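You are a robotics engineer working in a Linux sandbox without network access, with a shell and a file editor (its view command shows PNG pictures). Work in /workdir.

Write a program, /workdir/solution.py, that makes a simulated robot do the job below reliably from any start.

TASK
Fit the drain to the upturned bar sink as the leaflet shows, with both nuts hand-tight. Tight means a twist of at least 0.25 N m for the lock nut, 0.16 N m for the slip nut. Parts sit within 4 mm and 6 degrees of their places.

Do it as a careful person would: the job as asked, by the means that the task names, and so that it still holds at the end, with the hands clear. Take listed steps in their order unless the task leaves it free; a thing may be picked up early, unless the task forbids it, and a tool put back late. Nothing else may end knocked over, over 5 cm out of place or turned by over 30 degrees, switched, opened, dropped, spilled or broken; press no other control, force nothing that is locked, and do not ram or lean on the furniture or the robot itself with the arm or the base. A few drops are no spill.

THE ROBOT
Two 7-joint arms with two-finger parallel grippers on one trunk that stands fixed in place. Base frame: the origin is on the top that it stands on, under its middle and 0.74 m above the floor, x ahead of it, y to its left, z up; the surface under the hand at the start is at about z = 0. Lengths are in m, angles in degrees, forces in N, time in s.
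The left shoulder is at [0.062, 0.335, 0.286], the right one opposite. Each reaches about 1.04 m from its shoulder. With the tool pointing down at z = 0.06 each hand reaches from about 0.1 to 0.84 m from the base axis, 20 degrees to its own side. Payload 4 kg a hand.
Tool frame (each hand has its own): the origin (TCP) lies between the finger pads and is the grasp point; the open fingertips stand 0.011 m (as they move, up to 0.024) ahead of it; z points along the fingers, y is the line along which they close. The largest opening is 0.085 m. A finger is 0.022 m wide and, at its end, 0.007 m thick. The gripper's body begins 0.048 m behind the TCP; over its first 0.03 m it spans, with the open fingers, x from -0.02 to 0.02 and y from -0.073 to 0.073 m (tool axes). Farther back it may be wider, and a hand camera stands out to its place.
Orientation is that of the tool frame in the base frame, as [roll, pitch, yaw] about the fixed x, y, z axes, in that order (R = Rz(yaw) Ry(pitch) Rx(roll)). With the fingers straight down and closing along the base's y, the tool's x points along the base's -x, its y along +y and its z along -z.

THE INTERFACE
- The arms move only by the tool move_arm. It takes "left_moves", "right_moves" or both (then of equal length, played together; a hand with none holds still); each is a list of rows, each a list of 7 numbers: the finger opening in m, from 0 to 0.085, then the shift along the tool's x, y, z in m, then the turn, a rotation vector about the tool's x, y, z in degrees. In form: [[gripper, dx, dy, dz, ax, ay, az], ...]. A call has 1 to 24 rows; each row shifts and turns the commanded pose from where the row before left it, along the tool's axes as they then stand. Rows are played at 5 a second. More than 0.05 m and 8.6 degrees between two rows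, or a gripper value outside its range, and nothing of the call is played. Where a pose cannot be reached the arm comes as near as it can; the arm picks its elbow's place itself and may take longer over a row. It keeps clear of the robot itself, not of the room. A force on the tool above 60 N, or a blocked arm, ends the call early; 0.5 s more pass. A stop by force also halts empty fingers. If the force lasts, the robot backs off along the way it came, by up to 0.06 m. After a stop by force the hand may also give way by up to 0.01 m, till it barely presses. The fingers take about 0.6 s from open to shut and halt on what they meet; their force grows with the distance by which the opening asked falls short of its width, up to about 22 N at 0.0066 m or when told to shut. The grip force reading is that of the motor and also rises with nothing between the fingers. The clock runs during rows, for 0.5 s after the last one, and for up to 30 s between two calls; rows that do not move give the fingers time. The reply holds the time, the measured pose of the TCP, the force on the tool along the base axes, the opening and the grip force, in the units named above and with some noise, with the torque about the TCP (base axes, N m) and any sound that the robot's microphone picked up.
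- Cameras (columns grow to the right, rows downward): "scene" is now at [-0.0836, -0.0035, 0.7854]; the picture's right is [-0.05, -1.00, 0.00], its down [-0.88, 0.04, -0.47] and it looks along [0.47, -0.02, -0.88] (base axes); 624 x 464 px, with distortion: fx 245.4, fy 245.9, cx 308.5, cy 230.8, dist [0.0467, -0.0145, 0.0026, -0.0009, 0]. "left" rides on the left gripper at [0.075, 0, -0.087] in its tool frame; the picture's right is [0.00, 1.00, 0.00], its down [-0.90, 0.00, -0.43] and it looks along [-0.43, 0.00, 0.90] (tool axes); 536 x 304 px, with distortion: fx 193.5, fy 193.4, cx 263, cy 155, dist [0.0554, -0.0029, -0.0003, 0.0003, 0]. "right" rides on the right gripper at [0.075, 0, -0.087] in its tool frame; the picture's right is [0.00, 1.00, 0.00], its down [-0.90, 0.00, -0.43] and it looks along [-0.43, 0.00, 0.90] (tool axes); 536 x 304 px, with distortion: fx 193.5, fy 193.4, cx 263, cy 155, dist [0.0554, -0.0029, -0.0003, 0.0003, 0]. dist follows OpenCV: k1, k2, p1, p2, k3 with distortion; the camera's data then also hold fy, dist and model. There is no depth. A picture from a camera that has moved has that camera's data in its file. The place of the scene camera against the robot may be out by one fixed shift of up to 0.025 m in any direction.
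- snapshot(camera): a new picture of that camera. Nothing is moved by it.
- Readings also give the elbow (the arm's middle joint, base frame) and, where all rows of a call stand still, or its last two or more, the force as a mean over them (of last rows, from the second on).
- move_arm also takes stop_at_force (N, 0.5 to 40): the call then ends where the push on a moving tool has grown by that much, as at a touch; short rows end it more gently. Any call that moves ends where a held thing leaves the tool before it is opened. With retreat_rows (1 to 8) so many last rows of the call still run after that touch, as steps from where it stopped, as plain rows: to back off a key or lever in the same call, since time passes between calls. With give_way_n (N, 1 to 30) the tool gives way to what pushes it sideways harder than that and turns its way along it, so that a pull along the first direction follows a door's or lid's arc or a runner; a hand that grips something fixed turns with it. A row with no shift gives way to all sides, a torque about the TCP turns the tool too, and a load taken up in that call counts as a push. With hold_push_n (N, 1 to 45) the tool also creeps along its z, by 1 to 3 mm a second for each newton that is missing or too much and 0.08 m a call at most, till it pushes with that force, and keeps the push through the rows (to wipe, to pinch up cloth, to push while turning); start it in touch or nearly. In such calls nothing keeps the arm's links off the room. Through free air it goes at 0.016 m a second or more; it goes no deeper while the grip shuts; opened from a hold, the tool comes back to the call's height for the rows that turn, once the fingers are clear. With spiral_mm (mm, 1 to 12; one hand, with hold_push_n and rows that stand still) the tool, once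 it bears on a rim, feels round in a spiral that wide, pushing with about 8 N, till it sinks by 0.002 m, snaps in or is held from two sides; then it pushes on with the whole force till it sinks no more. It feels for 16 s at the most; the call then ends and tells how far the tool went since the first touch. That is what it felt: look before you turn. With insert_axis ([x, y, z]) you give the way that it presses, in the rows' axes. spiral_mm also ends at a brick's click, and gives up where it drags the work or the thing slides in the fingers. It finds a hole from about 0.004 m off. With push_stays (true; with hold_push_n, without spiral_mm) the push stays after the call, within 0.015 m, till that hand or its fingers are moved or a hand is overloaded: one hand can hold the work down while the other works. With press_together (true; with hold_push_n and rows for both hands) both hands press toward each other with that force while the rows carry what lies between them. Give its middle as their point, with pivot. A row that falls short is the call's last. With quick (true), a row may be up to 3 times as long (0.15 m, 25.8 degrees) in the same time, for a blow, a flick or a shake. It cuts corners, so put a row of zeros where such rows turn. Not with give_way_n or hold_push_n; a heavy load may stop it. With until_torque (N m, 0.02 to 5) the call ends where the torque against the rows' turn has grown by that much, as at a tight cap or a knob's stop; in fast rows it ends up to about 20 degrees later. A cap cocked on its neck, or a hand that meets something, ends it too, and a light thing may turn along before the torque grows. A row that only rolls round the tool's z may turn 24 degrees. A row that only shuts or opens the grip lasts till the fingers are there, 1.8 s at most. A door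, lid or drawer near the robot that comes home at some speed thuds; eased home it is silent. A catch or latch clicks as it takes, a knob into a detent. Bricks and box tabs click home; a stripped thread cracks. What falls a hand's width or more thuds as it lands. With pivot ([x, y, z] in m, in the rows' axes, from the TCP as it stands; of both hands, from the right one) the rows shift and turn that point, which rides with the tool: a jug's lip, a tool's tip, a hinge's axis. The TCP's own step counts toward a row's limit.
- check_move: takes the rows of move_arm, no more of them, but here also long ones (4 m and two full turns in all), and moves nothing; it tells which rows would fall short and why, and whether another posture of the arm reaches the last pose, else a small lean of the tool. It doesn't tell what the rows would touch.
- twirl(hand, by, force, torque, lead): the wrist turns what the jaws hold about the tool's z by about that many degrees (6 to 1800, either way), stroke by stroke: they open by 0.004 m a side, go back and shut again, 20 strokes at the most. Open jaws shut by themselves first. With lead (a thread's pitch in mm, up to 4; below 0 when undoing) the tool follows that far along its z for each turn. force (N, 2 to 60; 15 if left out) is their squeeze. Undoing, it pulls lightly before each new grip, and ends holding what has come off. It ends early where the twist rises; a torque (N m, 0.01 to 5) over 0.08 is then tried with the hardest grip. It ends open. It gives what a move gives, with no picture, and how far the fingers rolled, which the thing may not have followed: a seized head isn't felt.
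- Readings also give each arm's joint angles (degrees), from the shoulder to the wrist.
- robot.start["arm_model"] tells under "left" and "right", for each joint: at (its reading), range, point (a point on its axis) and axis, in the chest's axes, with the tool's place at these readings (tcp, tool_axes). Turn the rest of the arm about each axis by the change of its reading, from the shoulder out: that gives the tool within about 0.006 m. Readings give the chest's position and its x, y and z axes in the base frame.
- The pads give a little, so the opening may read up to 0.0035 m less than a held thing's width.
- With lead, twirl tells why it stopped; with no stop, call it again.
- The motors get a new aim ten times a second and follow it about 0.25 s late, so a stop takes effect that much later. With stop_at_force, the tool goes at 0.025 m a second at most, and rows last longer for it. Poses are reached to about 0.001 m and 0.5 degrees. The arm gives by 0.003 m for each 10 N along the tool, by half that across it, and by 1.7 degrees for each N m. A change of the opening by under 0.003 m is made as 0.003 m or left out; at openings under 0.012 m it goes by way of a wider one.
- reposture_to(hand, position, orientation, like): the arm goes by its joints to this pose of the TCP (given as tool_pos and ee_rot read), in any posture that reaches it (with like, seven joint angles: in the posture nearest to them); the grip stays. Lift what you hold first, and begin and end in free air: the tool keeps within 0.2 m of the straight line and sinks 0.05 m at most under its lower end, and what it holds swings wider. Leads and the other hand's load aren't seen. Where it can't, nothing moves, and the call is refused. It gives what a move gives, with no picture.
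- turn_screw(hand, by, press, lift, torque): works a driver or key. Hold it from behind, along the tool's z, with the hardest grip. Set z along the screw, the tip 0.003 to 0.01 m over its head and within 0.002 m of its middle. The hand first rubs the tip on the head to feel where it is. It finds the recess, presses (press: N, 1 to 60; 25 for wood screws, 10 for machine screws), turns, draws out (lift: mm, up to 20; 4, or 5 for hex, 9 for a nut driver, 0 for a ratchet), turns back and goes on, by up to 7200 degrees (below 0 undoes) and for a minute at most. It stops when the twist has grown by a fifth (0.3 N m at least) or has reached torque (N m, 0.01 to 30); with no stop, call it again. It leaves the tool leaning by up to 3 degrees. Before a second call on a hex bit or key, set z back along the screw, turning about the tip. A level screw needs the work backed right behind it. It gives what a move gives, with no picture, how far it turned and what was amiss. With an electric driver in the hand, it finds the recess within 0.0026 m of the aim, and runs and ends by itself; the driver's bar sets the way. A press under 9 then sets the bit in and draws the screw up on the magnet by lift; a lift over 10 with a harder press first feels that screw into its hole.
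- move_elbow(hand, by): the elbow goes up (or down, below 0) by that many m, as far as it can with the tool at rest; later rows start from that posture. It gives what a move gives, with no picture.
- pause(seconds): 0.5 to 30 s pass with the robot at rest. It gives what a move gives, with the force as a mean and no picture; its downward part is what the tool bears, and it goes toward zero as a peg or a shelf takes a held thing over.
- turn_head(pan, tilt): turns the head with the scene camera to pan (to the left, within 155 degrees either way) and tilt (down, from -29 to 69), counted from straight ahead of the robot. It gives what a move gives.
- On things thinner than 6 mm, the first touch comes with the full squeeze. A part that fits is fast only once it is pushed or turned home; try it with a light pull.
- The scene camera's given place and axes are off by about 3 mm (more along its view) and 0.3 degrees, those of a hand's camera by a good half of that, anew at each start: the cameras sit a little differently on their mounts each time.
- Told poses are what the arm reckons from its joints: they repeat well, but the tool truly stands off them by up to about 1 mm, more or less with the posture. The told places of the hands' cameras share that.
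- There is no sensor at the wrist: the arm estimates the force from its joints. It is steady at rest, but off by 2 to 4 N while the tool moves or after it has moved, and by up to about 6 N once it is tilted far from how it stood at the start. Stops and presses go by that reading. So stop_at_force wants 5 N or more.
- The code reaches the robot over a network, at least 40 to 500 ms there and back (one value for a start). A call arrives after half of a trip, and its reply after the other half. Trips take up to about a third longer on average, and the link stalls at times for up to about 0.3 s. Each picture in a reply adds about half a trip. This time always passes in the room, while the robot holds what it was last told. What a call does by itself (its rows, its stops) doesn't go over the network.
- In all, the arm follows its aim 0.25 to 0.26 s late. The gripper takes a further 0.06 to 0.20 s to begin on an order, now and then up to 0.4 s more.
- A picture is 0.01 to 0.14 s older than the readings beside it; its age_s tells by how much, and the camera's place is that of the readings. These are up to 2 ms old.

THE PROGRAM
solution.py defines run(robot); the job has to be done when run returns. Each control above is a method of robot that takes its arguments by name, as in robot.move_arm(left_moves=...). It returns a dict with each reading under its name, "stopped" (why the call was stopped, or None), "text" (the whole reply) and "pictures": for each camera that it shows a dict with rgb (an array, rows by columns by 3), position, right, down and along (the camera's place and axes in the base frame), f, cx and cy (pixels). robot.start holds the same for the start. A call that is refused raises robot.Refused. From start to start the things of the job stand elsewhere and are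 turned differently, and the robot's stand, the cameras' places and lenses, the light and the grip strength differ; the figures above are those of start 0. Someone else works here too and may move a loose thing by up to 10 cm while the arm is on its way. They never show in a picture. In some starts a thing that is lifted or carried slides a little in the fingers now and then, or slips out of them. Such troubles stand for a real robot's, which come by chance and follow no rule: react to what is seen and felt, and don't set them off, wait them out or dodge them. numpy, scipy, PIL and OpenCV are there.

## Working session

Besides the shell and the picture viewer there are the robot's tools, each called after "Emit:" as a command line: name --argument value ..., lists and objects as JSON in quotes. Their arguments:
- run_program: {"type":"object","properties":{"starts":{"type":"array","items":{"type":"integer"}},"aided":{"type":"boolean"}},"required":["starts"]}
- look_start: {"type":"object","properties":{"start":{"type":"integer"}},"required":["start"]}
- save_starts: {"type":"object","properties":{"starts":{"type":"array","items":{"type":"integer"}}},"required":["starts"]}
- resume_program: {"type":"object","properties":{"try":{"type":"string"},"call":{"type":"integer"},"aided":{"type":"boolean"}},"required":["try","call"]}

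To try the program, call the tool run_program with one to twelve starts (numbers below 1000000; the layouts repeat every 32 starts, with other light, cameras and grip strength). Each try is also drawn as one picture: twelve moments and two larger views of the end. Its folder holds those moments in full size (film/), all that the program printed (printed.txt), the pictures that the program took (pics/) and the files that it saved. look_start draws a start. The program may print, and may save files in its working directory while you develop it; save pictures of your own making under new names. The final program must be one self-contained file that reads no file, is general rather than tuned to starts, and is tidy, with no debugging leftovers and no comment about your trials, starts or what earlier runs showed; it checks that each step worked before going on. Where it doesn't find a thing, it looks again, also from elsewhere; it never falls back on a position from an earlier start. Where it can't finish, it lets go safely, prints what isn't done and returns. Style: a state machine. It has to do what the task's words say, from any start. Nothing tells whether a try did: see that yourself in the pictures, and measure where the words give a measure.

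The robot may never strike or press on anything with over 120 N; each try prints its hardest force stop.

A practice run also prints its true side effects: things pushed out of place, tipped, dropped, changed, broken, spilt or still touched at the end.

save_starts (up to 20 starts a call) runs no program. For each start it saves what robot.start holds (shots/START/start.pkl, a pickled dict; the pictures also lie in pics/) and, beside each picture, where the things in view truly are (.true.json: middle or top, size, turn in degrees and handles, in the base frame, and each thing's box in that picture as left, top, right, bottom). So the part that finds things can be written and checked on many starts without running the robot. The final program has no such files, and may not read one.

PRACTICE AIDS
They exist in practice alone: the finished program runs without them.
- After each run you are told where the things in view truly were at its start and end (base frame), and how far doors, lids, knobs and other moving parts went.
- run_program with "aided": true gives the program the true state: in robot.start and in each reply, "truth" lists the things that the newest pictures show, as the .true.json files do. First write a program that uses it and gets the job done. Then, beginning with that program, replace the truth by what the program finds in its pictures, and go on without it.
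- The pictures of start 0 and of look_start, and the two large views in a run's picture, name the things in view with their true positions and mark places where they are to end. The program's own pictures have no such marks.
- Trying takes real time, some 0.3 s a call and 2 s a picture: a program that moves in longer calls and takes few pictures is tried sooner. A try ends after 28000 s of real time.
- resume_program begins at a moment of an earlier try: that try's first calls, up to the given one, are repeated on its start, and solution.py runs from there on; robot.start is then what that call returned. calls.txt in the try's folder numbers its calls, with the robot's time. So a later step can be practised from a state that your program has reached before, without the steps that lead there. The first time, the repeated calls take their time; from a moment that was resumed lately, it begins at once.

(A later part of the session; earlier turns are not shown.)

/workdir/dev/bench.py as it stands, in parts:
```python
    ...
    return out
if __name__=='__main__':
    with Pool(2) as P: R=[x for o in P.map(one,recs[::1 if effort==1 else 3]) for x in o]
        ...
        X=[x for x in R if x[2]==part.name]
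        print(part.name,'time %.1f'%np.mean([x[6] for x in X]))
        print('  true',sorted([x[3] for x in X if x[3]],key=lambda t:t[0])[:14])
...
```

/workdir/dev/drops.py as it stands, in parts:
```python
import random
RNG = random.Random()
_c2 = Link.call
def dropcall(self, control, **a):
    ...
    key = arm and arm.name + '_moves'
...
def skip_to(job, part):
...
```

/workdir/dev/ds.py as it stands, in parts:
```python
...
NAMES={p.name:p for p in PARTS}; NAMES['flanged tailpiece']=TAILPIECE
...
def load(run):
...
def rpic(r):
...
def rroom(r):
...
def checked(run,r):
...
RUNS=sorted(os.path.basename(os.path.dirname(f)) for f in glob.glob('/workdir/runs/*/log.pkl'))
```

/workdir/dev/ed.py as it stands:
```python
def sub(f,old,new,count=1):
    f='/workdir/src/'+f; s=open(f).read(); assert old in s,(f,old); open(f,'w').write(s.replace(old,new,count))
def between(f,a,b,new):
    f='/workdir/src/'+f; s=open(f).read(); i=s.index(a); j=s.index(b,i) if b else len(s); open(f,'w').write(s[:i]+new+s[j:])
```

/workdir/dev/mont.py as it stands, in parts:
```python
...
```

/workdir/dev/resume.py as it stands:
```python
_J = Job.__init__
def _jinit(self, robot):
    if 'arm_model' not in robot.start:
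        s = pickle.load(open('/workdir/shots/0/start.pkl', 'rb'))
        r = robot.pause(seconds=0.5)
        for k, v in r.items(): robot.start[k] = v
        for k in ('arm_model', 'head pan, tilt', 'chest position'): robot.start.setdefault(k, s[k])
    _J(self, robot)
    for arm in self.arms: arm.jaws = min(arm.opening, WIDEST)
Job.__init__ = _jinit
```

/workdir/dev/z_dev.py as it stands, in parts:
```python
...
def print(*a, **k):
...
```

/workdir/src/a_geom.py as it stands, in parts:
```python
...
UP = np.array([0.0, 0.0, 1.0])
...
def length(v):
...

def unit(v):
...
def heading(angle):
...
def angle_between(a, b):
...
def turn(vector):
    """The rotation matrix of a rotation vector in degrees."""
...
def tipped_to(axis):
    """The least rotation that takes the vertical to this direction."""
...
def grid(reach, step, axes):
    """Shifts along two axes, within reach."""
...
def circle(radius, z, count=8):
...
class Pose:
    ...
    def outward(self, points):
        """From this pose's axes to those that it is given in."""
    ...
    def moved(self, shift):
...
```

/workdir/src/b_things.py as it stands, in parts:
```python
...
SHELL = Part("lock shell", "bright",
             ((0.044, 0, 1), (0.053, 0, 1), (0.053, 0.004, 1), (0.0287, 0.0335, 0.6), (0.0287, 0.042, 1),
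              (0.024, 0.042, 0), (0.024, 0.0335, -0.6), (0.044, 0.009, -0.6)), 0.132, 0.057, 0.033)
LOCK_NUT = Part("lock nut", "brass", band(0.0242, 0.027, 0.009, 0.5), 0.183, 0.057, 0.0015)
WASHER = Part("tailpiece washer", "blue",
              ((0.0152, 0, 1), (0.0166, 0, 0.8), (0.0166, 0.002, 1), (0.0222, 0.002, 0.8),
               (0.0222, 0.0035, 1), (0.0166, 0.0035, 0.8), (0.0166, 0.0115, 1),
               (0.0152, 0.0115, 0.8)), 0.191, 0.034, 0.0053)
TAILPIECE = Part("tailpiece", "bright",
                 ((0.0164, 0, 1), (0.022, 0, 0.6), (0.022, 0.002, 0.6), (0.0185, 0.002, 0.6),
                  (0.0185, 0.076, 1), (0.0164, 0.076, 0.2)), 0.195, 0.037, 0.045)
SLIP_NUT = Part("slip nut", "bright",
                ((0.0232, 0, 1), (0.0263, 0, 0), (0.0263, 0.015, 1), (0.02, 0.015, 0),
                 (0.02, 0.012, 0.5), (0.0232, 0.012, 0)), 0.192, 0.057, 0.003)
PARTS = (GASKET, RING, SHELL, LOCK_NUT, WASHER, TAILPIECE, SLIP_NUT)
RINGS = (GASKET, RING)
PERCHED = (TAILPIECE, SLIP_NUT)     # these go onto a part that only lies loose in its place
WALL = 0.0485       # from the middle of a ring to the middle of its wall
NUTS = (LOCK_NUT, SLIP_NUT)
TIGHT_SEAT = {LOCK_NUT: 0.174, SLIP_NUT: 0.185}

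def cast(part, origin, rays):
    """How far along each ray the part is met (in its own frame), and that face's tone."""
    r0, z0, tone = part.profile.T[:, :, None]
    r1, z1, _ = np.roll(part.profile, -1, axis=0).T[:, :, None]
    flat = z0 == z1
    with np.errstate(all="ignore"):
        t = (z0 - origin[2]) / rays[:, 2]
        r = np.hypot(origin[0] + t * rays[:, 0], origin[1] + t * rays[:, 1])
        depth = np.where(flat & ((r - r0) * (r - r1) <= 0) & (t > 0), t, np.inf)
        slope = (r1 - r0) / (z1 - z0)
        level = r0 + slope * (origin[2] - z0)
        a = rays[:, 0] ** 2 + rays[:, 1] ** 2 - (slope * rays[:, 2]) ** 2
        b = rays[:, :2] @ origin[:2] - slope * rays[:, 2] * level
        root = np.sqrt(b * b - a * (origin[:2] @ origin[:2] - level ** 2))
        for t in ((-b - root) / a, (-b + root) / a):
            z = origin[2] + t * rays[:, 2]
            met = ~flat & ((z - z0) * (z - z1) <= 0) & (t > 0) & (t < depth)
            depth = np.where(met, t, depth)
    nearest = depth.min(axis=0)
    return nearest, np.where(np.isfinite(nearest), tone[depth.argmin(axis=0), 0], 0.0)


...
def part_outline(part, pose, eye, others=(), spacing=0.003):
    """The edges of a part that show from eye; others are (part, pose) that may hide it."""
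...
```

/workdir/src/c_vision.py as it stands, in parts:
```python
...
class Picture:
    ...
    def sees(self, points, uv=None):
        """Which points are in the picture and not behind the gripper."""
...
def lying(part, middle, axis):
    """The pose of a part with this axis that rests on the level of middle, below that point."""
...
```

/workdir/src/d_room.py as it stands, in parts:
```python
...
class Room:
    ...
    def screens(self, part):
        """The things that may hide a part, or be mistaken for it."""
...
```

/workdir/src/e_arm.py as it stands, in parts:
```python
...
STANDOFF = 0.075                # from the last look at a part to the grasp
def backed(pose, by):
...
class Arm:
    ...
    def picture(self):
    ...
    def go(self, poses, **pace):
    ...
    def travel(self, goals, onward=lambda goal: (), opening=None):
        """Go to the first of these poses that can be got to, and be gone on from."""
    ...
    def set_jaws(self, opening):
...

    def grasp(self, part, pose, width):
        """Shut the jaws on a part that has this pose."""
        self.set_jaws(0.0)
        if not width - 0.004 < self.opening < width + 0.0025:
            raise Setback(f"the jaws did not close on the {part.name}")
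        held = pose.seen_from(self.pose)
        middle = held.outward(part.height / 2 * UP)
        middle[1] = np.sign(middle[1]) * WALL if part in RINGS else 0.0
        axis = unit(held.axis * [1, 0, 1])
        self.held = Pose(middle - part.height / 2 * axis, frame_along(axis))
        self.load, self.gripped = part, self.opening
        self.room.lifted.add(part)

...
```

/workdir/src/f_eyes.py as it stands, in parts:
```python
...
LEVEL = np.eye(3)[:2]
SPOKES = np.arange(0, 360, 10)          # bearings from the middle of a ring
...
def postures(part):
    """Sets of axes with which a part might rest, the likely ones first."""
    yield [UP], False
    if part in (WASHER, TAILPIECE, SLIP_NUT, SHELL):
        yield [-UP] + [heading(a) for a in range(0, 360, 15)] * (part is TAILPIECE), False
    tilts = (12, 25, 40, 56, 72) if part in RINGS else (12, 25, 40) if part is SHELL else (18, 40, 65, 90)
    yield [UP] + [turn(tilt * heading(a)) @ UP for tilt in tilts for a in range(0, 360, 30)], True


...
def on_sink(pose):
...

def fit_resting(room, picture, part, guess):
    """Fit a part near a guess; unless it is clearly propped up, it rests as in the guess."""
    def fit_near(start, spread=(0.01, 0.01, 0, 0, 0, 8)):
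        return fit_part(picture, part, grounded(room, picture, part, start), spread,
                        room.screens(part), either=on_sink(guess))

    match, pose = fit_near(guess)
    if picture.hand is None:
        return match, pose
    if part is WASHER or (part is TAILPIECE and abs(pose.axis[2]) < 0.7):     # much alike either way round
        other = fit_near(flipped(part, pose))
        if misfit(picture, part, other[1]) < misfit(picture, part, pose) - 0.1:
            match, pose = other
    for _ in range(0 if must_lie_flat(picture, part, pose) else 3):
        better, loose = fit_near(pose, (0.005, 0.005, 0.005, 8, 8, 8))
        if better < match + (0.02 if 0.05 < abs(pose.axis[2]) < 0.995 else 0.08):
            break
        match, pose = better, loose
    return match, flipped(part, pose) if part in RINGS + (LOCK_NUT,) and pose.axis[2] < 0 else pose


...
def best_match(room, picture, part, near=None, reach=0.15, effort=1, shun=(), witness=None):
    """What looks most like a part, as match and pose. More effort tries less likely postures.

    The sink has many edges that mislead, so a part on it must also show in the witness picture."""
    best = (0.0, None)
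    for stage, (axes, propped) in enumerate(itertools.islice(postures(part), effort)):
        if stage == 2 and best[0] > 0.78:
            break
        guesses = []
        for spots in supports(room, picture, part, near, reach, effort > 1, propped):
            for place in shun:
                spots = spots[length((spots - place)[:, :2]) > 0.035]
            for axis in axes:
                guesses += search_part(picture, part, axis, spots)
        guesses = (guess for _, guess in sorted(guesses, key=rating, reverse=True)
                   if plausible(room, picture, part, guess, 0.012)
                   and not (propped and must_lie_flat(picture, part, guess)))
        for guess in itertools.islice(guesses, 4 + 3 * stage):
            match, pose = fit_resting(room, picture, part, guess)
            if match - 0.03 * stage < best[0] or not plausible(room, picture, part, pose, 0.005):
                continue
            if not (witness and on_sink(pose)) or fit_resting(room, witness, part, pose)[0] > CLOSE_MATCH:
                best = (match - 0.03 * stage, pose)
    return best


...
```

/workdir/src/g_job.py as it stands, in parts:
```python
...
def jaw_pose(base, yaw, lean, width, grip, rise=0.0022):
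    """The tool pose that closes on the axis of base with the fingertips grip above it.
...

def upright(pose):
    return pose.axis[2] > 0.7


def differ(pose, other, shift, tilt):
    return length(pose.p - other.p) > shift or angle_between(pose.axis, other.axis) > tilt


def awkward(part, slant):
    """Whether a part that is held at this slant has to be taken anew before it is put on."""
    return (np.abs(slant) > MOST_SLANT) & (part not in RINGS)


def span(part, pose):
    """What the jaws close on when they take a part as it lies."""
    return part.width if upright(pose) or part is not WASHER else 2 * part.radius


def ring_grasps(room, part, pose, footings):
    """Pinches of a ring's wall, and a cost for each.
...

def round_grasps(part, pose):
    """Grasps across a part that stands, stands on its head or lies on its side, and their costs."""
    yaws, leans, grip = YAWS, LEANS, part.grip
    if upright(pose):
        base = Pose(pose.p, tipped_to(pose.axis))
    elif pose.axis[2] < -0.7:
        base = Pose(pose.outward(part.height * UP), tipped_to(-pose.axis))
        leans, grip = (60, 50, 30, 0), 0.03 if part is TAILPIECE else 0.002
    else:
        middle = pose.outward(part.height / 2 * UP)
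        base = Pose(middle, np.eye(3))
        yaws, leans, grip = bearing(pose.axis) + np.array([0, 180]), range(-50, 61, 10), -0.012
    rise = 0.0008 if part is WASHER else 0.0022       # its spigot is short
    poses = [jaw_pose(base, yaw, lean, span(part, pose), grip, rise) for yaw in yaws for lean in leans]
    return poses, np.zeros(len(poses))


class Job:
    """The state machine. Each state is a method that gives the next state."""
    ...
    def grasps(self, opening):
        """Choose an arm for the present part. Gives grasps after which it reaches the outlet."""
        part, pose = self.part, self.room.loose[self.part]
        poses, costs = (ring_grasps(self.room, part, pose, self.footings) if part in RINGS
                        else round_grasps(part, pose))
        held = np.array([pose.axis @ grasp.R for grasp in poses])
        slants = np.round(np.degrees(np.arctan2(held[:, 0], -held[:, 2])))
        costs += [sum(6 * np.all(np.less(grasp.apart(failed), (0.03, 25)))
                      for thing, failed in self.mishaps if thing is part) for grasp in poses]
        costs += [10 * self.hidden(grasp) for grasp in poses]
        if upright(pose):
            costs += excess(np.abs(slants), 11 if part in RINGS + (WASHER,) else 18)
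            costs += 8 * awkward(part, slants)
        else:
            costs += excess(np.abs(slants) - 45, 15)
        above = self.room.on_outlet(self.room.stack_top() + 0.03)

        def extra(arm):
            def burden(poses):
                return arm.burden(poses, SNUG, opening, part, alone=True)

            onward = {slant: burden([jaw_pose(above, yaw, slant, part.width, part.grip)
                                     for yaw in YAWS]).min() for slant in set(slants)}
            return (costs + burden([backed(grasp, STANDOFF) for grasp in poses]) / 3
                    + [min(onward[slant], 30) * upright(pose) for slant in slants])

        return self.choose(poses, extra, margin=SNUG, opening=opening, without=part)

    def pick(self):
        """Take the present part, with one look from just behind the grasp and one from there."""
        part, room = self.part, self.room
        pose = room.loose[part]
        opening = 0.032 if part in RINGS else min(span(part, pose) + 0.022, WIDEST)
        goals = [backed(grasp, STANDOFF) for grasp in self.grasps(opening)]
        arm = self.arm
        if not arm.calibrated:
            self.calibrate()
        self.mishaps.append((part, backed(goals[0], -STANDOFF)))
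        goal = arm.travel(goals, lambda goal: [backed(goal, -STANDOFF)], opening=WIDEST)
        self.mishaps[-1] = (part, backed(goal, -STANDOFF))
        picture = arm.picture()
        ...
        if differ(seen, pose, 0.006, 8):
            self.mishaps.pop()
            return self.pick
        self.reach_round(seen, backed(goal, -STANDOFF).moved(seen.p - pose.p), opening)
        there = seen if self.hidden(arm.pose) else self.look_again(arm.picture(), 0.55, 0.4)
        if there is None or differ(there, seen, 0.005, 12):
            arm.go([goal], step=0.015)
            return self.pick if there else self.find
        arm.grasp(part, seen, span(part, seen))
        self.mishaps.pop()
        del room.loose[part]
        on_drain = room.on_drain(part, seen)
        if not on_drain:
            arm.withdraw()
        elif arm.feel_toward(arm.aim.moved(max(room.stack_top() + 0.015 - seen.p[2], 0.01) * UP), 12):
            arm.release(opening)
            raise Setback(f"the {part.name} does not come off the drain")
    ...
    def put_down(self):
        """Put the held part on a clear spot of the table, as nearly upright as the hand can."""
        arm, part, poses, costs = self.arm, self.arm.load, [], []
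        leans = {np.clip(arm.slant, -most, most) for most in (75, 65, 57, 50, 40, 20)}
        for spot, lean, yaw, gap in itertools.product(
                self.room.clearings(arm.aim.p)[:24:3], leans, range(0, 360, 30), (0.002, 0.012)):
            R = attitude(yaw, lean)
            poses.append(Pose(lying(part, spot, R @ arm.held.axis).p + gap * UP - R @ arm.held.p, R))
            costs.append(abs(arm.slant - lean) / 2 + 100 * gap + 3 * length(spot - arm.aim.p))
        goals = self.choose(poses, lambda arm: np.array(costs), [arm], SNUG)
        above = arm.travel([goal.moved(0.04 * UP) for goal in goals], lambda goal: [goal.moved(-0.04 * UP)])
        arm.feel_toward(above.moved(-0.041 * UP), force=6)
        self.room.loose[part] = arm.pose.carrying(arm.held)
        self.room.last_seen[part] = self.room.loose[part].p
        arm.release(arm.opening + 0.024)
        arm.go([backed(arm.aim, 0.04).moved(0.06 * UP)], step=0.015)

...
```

```bash
cd /workdir/dev; export OMP_NUM_THREADS=1 OPENBLAS_NUM_THREADS=1; cat > bodd.py <<'E'
# fallen parts: true matches, and phantoms on the sink
from ds import *
from multiprocessing import Pool
recs=[];neg=[]
for run in RUNS:
    if int(run[:3])<24: continue
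    seen=Counter()
    for r in load(run):
        if r['hand'] is None or r['state'] not in('find','pick','check') or not r['part'] or r['load'] or r['sink'] is None: continue
        part=checked(run,r) or NAMES[r['part']]; t=r['truth'].get(part.name)
        off=t and length((np.array(t['centre'])-r['sink'][0])[:2])
        if t and (4<t['tilt']<176 or (t['centre'][2]>0.1 and off>0.01)):
            key=(part.name,tuple(np.round(t['centre'],2))); seen[key]+=1
            if seen[key]<=3: recs.append((run,r,part.name,True))
        elif r['state']=='check' and r['n']%4==0 and int(run[:3])>=35 and part is not SLIP_NUT and t and off<0.005:
            neg.append((run,r,PARTS[PARTS.index(part)+1].name,False))
def one(a):
    run,r,name,pos=a; part=NAMES[name]; p=rpic(r); room=rroom(r); room.lifted.add(part); room.fitted.pop(part,None); t=r['truth'].get(name); t0=time.time()
    if pos:
        c=np.array(t['centre'])
        if p.sees(c+circle(part.radius,0)).mean()<0.7: return None
        m,pose=best_match(room,p,part,c,0.15,3)
        return run,r['n'],name,t['tilt'],round(c[2],2),round(float(m),2),pose and round(float(1000*length(pose.outward(part.height/2*UP)-c)),1),pose and round(angle_between(pose.axis,UP)),round(time.time()-t0,1)
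    m,pose=best_match(room,p,part,room.sink.p,0.15,3,[np.array(t['centre'])] if t else [])
    return run,r['n'],name,'neg',round(float(m),2)
if __name__=='__main__':
    with Pool(2) as P: R=[x for x in P.map(one,recs+neg,1) if x]
    pickle.dump(R,open('/tmp/odd_%s.pkl'%sys.argv[1],'wb'))
    if len(sys.argv)>2:
        O={x[:3]:x for x in pickle.load(open('/tmp/odd_%s.pkl'%sys.argv[2],'rb'))}
        for x in R:
            o=O.get(x[:3])
            if x[3]!='neg' and o and (x[5]<0.65 or (x[6] or 99)>6 or o[5]<0.65 or (o[6] or 99)>6): print(*x[:5],'|',*o[5:],'->',*x[5:])
    for part in PARTS:
        X=[x for x in R if x[2]==part.name and x[3]!='neg']
        print(part.name,len(X),'ok',sum(x[5]>0.6 and x[6]<6 for x in X),'wrong',sum(x[5]>0.6 and x[6]>=6 for x in X),'time %.1f'%np.mean([x[-1] for x in X] or [0]),'neg',sorted([x[4] for x in R if x[2]==part.name and x[3]=='neg'])[::-1])
E
time python3 bodd.py a; python3 - <<'E'
from ed import *
sub('f_eyes.py','''def fit_resting(room, picture, part, guess):''','''def sharpened(room, picture, part, guess):
    """The pose close to a propped-up guess, and on the same level, that matches best."""
    shifts, level = grid(0.0045, 0.0015, LEVEL), guess.outward(part.cloud)[:, 2].min()
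    for step in (0.16, 0.08):
        foot, tries = np.array([*guess.outward(part.height / 2 * UP)[:2], level]), []
        for axis in unit(np.vstack([UP, circle(step, 1, 6)])) @ guess.R.T:
            pose = lying(part, foot, axis)
            outline = part_outline(part, pose, picture.camera.p, room.screens(part), part.radius / 6)
            merit = picture.match(outline, pose, part.tint, shifts, on_sink(pose))
            tries.append((merit.max(), pose.moved(shifts[merit.argmax()])))
        guess = max(tries, key=rating)[1]
    return guess


def fit_resting(room, picture, part, guess):''')
sub('f_eyes.py','''            match, pose = fit_resting(room, picture, part, guess)
            if match - 0.03''','''            if propped:
                guess = sharpened(room, picture, part, guess)
            match, pose = fit_resting(room, picture, part, guess)
            if match - 0.03''')
E
time python3 bodd.py b a
```

```text
rubber gasket 18 ok 15 wrong 3 time 6.1 neg []
friction ring 28 ok 20 wrong 5 time 5.5 neg [0.0, 0.0, 0.0]
lock shell 3 ok 1 wrong 0 time 3.3 neg [0.59, 0.51, 0.5, 0.47, 0.46, 0.42]
lock nut 5 ok 4 wrong 1 time 5.7 neg [0.75, 0.71, 0.64, 0.64, 0.6, 0.6, 0.57, 0.56]
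tailpiece washer 7 ok 6 wrong 1 time 1.5 neg [0.0, 0.0, 0.0, 0.0]
tailpiece 24 ok 18 wrong 4 time 3.8 neg [0.7, 0.66, 0.63]
slip nut 0 ok 0 wrong 0 time 0.0 neg [0.5, 0.49, 0.45]
025_start2 129 tailpiece washer 9 0.05 | 0.67 50.1 47 8.3 -> 0.7 51.3 48 8.6
026_start2 163 rubber gasket 9 0.01 | 0.96 11.5 0 4.5 -> 0.96 11.5 0 4.5
032_start11 80 rubber gasket 11 0.01 | 0.97 10.5 0 4.7 -> 0.97 10.5 0 4.3
032_start11 154 friction ring 73 0.05 | 0.0 None None 4.0 -> 0.0 None None 4.6
032_start11 158 friction ring 73 0.05 | 0.0 None None 1.9 -> 0.0 None None 2.3
032_start4 200 friction ring 3 0.13 | 0.61 8.9 15 6.2 -> 0.91 1.0 3 7.0
032_start4 210 friction ring 9 0.01 | 0.9 11.5 0 2.3 -> 0.9 11.5 0 2.4
032_start4 239 friction ring 9 0.01 | 0.73 13.6 0 3.0 -> 0.73 13.6 0 3.4
032_start4 609 friction ring 152 0.02 | 0.07 48.5 72 2.2 -> 0.08 43.9 81 2.8
037_start12 50 tailpiece 92 0.02 | 0.51 47.0 90 8.8 -> 0.52 42.3 88 9.8
037_start12 433 tailpiece 92 0.02 | 0.78 28.2 90 1.0 -> 0.78 28.2 90 1.1
038_start12 102 tailpiece 92 0.02 | 0.73 24.6 90 4.9 -> 0.87 15.9 61 5.4
038_start12 106 tailpiece 92 0.02 | 0.73 7.6 90 4.5 -> 0.73 7.6 90 4.6
038_start12 198 tailpiece 92 0.02 | 0.77 8.9 70 7.6 -> 0.76 9.4 69 7.2
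040_start26 198 lock nut 180 0.13 | 0.81 11.8 12 2.5 -> 0.81 4.1 10 2.6
042_start29 180 tailpiece 92 0.02 | 0.42 73.5 90 10.6 -> 0.5 52.9 57 10.5
043_start1 146 friction ring 13 0.01 | 0.97 8.5 13 3.8 -> 0.97 8.5 13 3.8
043_start1 201 lock shell 44 0.18 | 0.43 14.3 40 3.9 -> 0.7 2.8 44 4.2
043_start1 205 lock shell 44 0.18 | 0.56 2.8 40 2.7 -> 0.75 1.4 46 2.8
043_start2 80 rubber gasket 8 0.01 | 0.96 10.5 0 4.5 -> 0.96 10.5 0 4.4
043_start2 134 friction ring 10 0.01 | 0.98 8.6 10 4.0 -> 0.98 8.6 10 4.4
rubber gasket 18 ok 15 wrong 3 time 6.1 neg []
friction ring 28 ok 21 wrong 4 time 5.6 neg [0.0, 0.0, 0.0]
lock shell 3 ok 3 wrong 0 time 3.5 neg [0.59, 0.55, 0.52, 0.51, 0.5, 0.45]
lock nut 5 ok 5 wrong 0 time 5.4 neg [0.68, 0.65, 0.63, 0.6, 0.6, 0.59, 0.59, 0.58]
tailpiece washer 7 ok 6 wrong 1 time 1.5 neg [0.0, 0.0, 0.0, 0.0]
tailpiece 24 ok 18 wrong 4 time 4.0 neg [0.71, 0.68, 0.63]
slip nut 0 ok 0 wrong 0 time 0.0 neg [0.53, 0.5, 0.5]
real	4m23.350s
user	8m41.360s
sys	0m0.647s

real	4m35.042s
user	8m57.954s
sys	0m0.504s
```

```bash
cd /workdir/dev; python3 - <<'E'
from ed import *
sub('b_things.py','''WALL = 0.0485       # from the middle of a ring to the middle of its wall
''','''WALL, WALL_WIDTH = 0.0485, 0.011    # mean radius and width of a ring's wall, and of the shell's lip
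''')
sub('b_things.py','''def cast(part, origin, rays):''','''def upright(pose):
    return pose.axis[2] > 0.7


def pinched(part, pose):
    """Whether a part is too wide for the jaws as it lies, and so is taken by its wall."""
    return part in RINGS or (part is SHELL and pose.axis[2] < 0)


def span(part, pose):
    """What the jaws close on when they take a part as it lies."""
    if pinched(part, pose):
        return WALL_WIDTH
    return part.width if upright(pose) or part is not WASHER else 2 * part.radius


def cast(part, origin, rays):''')
sub('g_job.py','''def upright(pose):
    return pose.axis[2] > 0.7


''','')
sub('g_job.py','''def span(part, pose):
    """What the jaws close on when they take a part as it lies."""
    return part.width if upright(pose) or part is not WASHER else 2 * part.radius


''','')
sub('g_job.py','''def round_grasps(part, pose):''','''def lip_grasps(pose):
    """Pinches of the upturned shell's lip, leaning so far that the wrist can turn it over."""
    frame = Pose(pose.p, tipped_to(-pose.axis))
    poses = [jaw_pose(Pose(frame.outward(WALL * heading(spoke)), frame.R), spoke + side, lean,
                      WALL_WIDTH, -0.007, 0.005)
             for spoke in SPOKES if abs(frame.R[2] @ heading(spoke)) < 0.2
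             for side in (-90, 90) for lean in (62, 52, -52, -62)]
    return poses, np.zeros(len(poses))


def round_grasps(part, pose):''')
sub('g_job.py','''    if upright(pose):
        base = Pose(pose.p, tipped_to(pose.axis))''','''    if upright(pose) or part is SHELL:
        base = Pose(pose.p, tipped_to(pose.axis))''')
sub('g_job.py','''                        else round_grasps(part, pose))''','''                        else lip_grasps(pose) if pinched(part, pose) else round_grasps(part, pose))''')
sub('g_job.py','''opening = 0.032 if part in RINGS else min''','''opening = 0.032 if pinched(part, pose) else min''')
sub('g_job.py','''arm.grasp(part, seen, span(part, seen))''','''arm.grasp(part, seen)''')
sub('e_arm.py','''    def grasp(self, part, pose, width):
        """Shut the jaws on a part that has this pose."""
        self.set_jaws(0.0)
        if not width - 0.004 < self.opening < width + 0.0025:''','''    def grasp(self, part, pose):
        """Shut the jaws on a part that has this pose."""
        self.set_jaws(0.0)
        if not -0.004 < self.opening - span(part, pose) < 0.0025:''')
sub('e_arm.py','''WALL if part in RINGS else 0.0''','''WALL if pinched(part, pose) else 0.0''')
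sub('g_job.py','''        arm.go([backed(arm.aim, 0.04).moved(0.06 * UP)], step=0.015)''','''        arm.go([backed(arm.aim, STANDOFF)], step=0.015)''')
sub('g_job.py','''        above = arm.travel([goal.moved(0.04 * UP) for goal in goals], lambda goal: [goal.moved(-0.04 * UP)])
''','''        above = arm.travel([goal.moved(0.04 * UP) for goal in goals],
                           lambda goal: [backed(goal.moved(-0.04 * UP), by) for by in (0, STANDOFF)])
''')
sub('f_eyes.py','''        yield [-UP] + [heading(a) for a in range(0, 360, 15)] * (part is TAILPIECE), False
    tilts = (12, 25, 40, 56, 72) if part in RINGS else (12, 25, 40) if part is SHELL else (18, 40, 65, 90)
''','''        on_side = [turn(ROLLING[part] * heading(a)) @ UP for a in range(0, 360, 15) if part in ROLLING]
        yield [-UP, *on_side], False
    tilts = (12, 25, 40, 56, 72) if part in RINGS + (SHELL,) else (18, 40, 65, 90)
''')
sub('b_things.py','''NUTS = (''','''ROLLING = {TAILPIECE: 90, SHELL: 126}       # tilt of the parts that can lie on their sides
NUTS = (''')
E
cat > x8.py <<'E'
DROPS = {}
def dev_main(job):
    skip_to(job, SHELL); job.room.lifted.add(SHELL)
    _n = Job.next_step
    Job.next_step = lambda s: s.finish if s.part is LOCK_NUT else _n(s)
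    job.run()
E
cd ..; dev/build.sh dev dev/drops.py dev/resume.py dev/x8.py; sed -n 172,182p runs/043_start7/calls.txt | cut -c1-100
```

```text
2139 solution.py
172 315.1 s move_arm
173 315.4 s check_move
174 316.8 s move_arm
175 317.3 s check_move
176 321.2 s move_arm
177 322.8 s move_arm
178 324.1 s move_arm
179 324.5 s check_move
180 326.0 s move_arm
181 327.0 s move_arm
182 327.3 s snapshot
```

Emit:
resume_program --try "043_start7" --call 178 --aided true

```text
start 7: the program ran to its end; ended at 3035 s after 1009 calls; force stops 1, the hardest at 61 N; side effects: none; picture: runs/044_start7/film.png
truly, at the start (base frame, m): rubber gasket middle [0.611, -0.431, 0.02], turned 137.0 degrees; friction ring middle [0.511, -0.339, 0.019], turned 137.0 degrees; lock shell middle [0.302, 0.1, 0.021], turned 107.0 degrees; tailpiece washer middle [-0.087, 0.061, 0.006], turned -74.0 degrees; flanged tailpiece middle [0.078, -0.126, 0.038], turned 55.0 degrees; lock nut middle [0.003, 0.108, 0.005], turned -31.0 degrees; slip nut middle [0.131, -0.016, 0.008], turned 176.0 degrees; bar sink middle [0.29, -0.233, 0.097], turned 135.0 degrees
truly, at the end (base frame, m): rubber gasket middle [0.29, -0.232, 0.129], turned 127.0 degrees; friction ring middle [0.291, -0.233, 0.131], turned 118.0 degrees; lock shell middle [0.29, -0.233, 0.153], turned -122.0 degrees; tailpiece washer middle [-0.087, 0.061, 0.006], turned -74.0 degrees; flanged tailpiece middle [0.078, -0.126, 0.038], turned 55.0 degrees; lock nut middle [0.003, 0.108, 0.005], turned -31.0 degrees; slip nut middle [0.131, -0.016, 0.008], turned 176.0 degrees; drain leaflet middle [0.478, -0.626, 0.133], turned 127.0 degrees; sink clip carton middle [-0.276, -0.12, 0.04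], turned 128.0 degrees
Setback: neither hand can get to where it is needed.
The lock shell is not in its place.
Setback: the lock shell slipped out of the jaws.
Setback: the lock shell slipped out of the jaws.
Setback: the right arm was stopped: stopped in row 12 (right hand): the force on the tool 
Setback: neither hand can get to where it is needed.
The lock shell is nowhere to be seen.
The lock shell is not in its place.
Not done: the lock nut is not fitted.
Not done: the tailpiece washer is not fitted.
Not done: the tailpiece is not fitted.
Not done: the slip nut is not fitted.
```

Emit:
resume_program --try "043_start1" --call 197 --aided true

```text
start 1: the program ran to its end; ended at 1404 s after 389 calls; force stops 0; side effects: none; picture: runs/045_start1/film.png
truly, at the start (base frame, m): rubber gasket middle [0.301, 0.352, 0.02], turned -66.0 degrees; friction ring middle [0.356, 0.228, 0.019], turned -66.0 degrees; lock shell middle [0.411, -0.294, 0.021], turned -179.0 degrees; flanged tailpiece middle [0.147, -0.325, 0.038], turned 84.0 degrees; lock nut middle [0.535, -0.333, 0.005], turned -54.0 degrees; slip nut middle [0.226, -0.254, 0.008], turned 29.0 degrees; bar sink middle [0.36, -0.03, 0.097], turned -90.0 degrees; sink clip carton middle [0.68, -0.51, 0.04], turned -97.0 degrees
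truly, at the end (base frame, m): rubber gasket middle [0.36, -0.032, 0.128], turned -69.0 degrees; friction ring middle [0.361, -0.032, 0.131], turned -67.0 degrees; lock shell middle [0.36, -0.031, 0.153], turned -115.0 degrees; tailpiece washer middle [0.202, -0.464, 0.006], turned -105.0 degrees; flanged tailpiece middle [0.147, -0.325, 0.038], turned 84.0 degrees; lock nut middle [0.535, -0.333, 0.005], turned -54.0 degrees; slip nut middle [0.226, -0.254, 0.008], turned 29.0 degrees; seal rest middle [0.331, 0.291, 0.009], turned -67.0 degrees
The lock shell is nowhere to be seen.
The lock shell is not in its place.
The lock shell does not go on as it is held.
Not done: the lock nut is not fitted.
Not done: the tailpiece washer is not fitted.
Not done: the tailpiece is not fitted.
Not done: the slip nut is not fitted.
```

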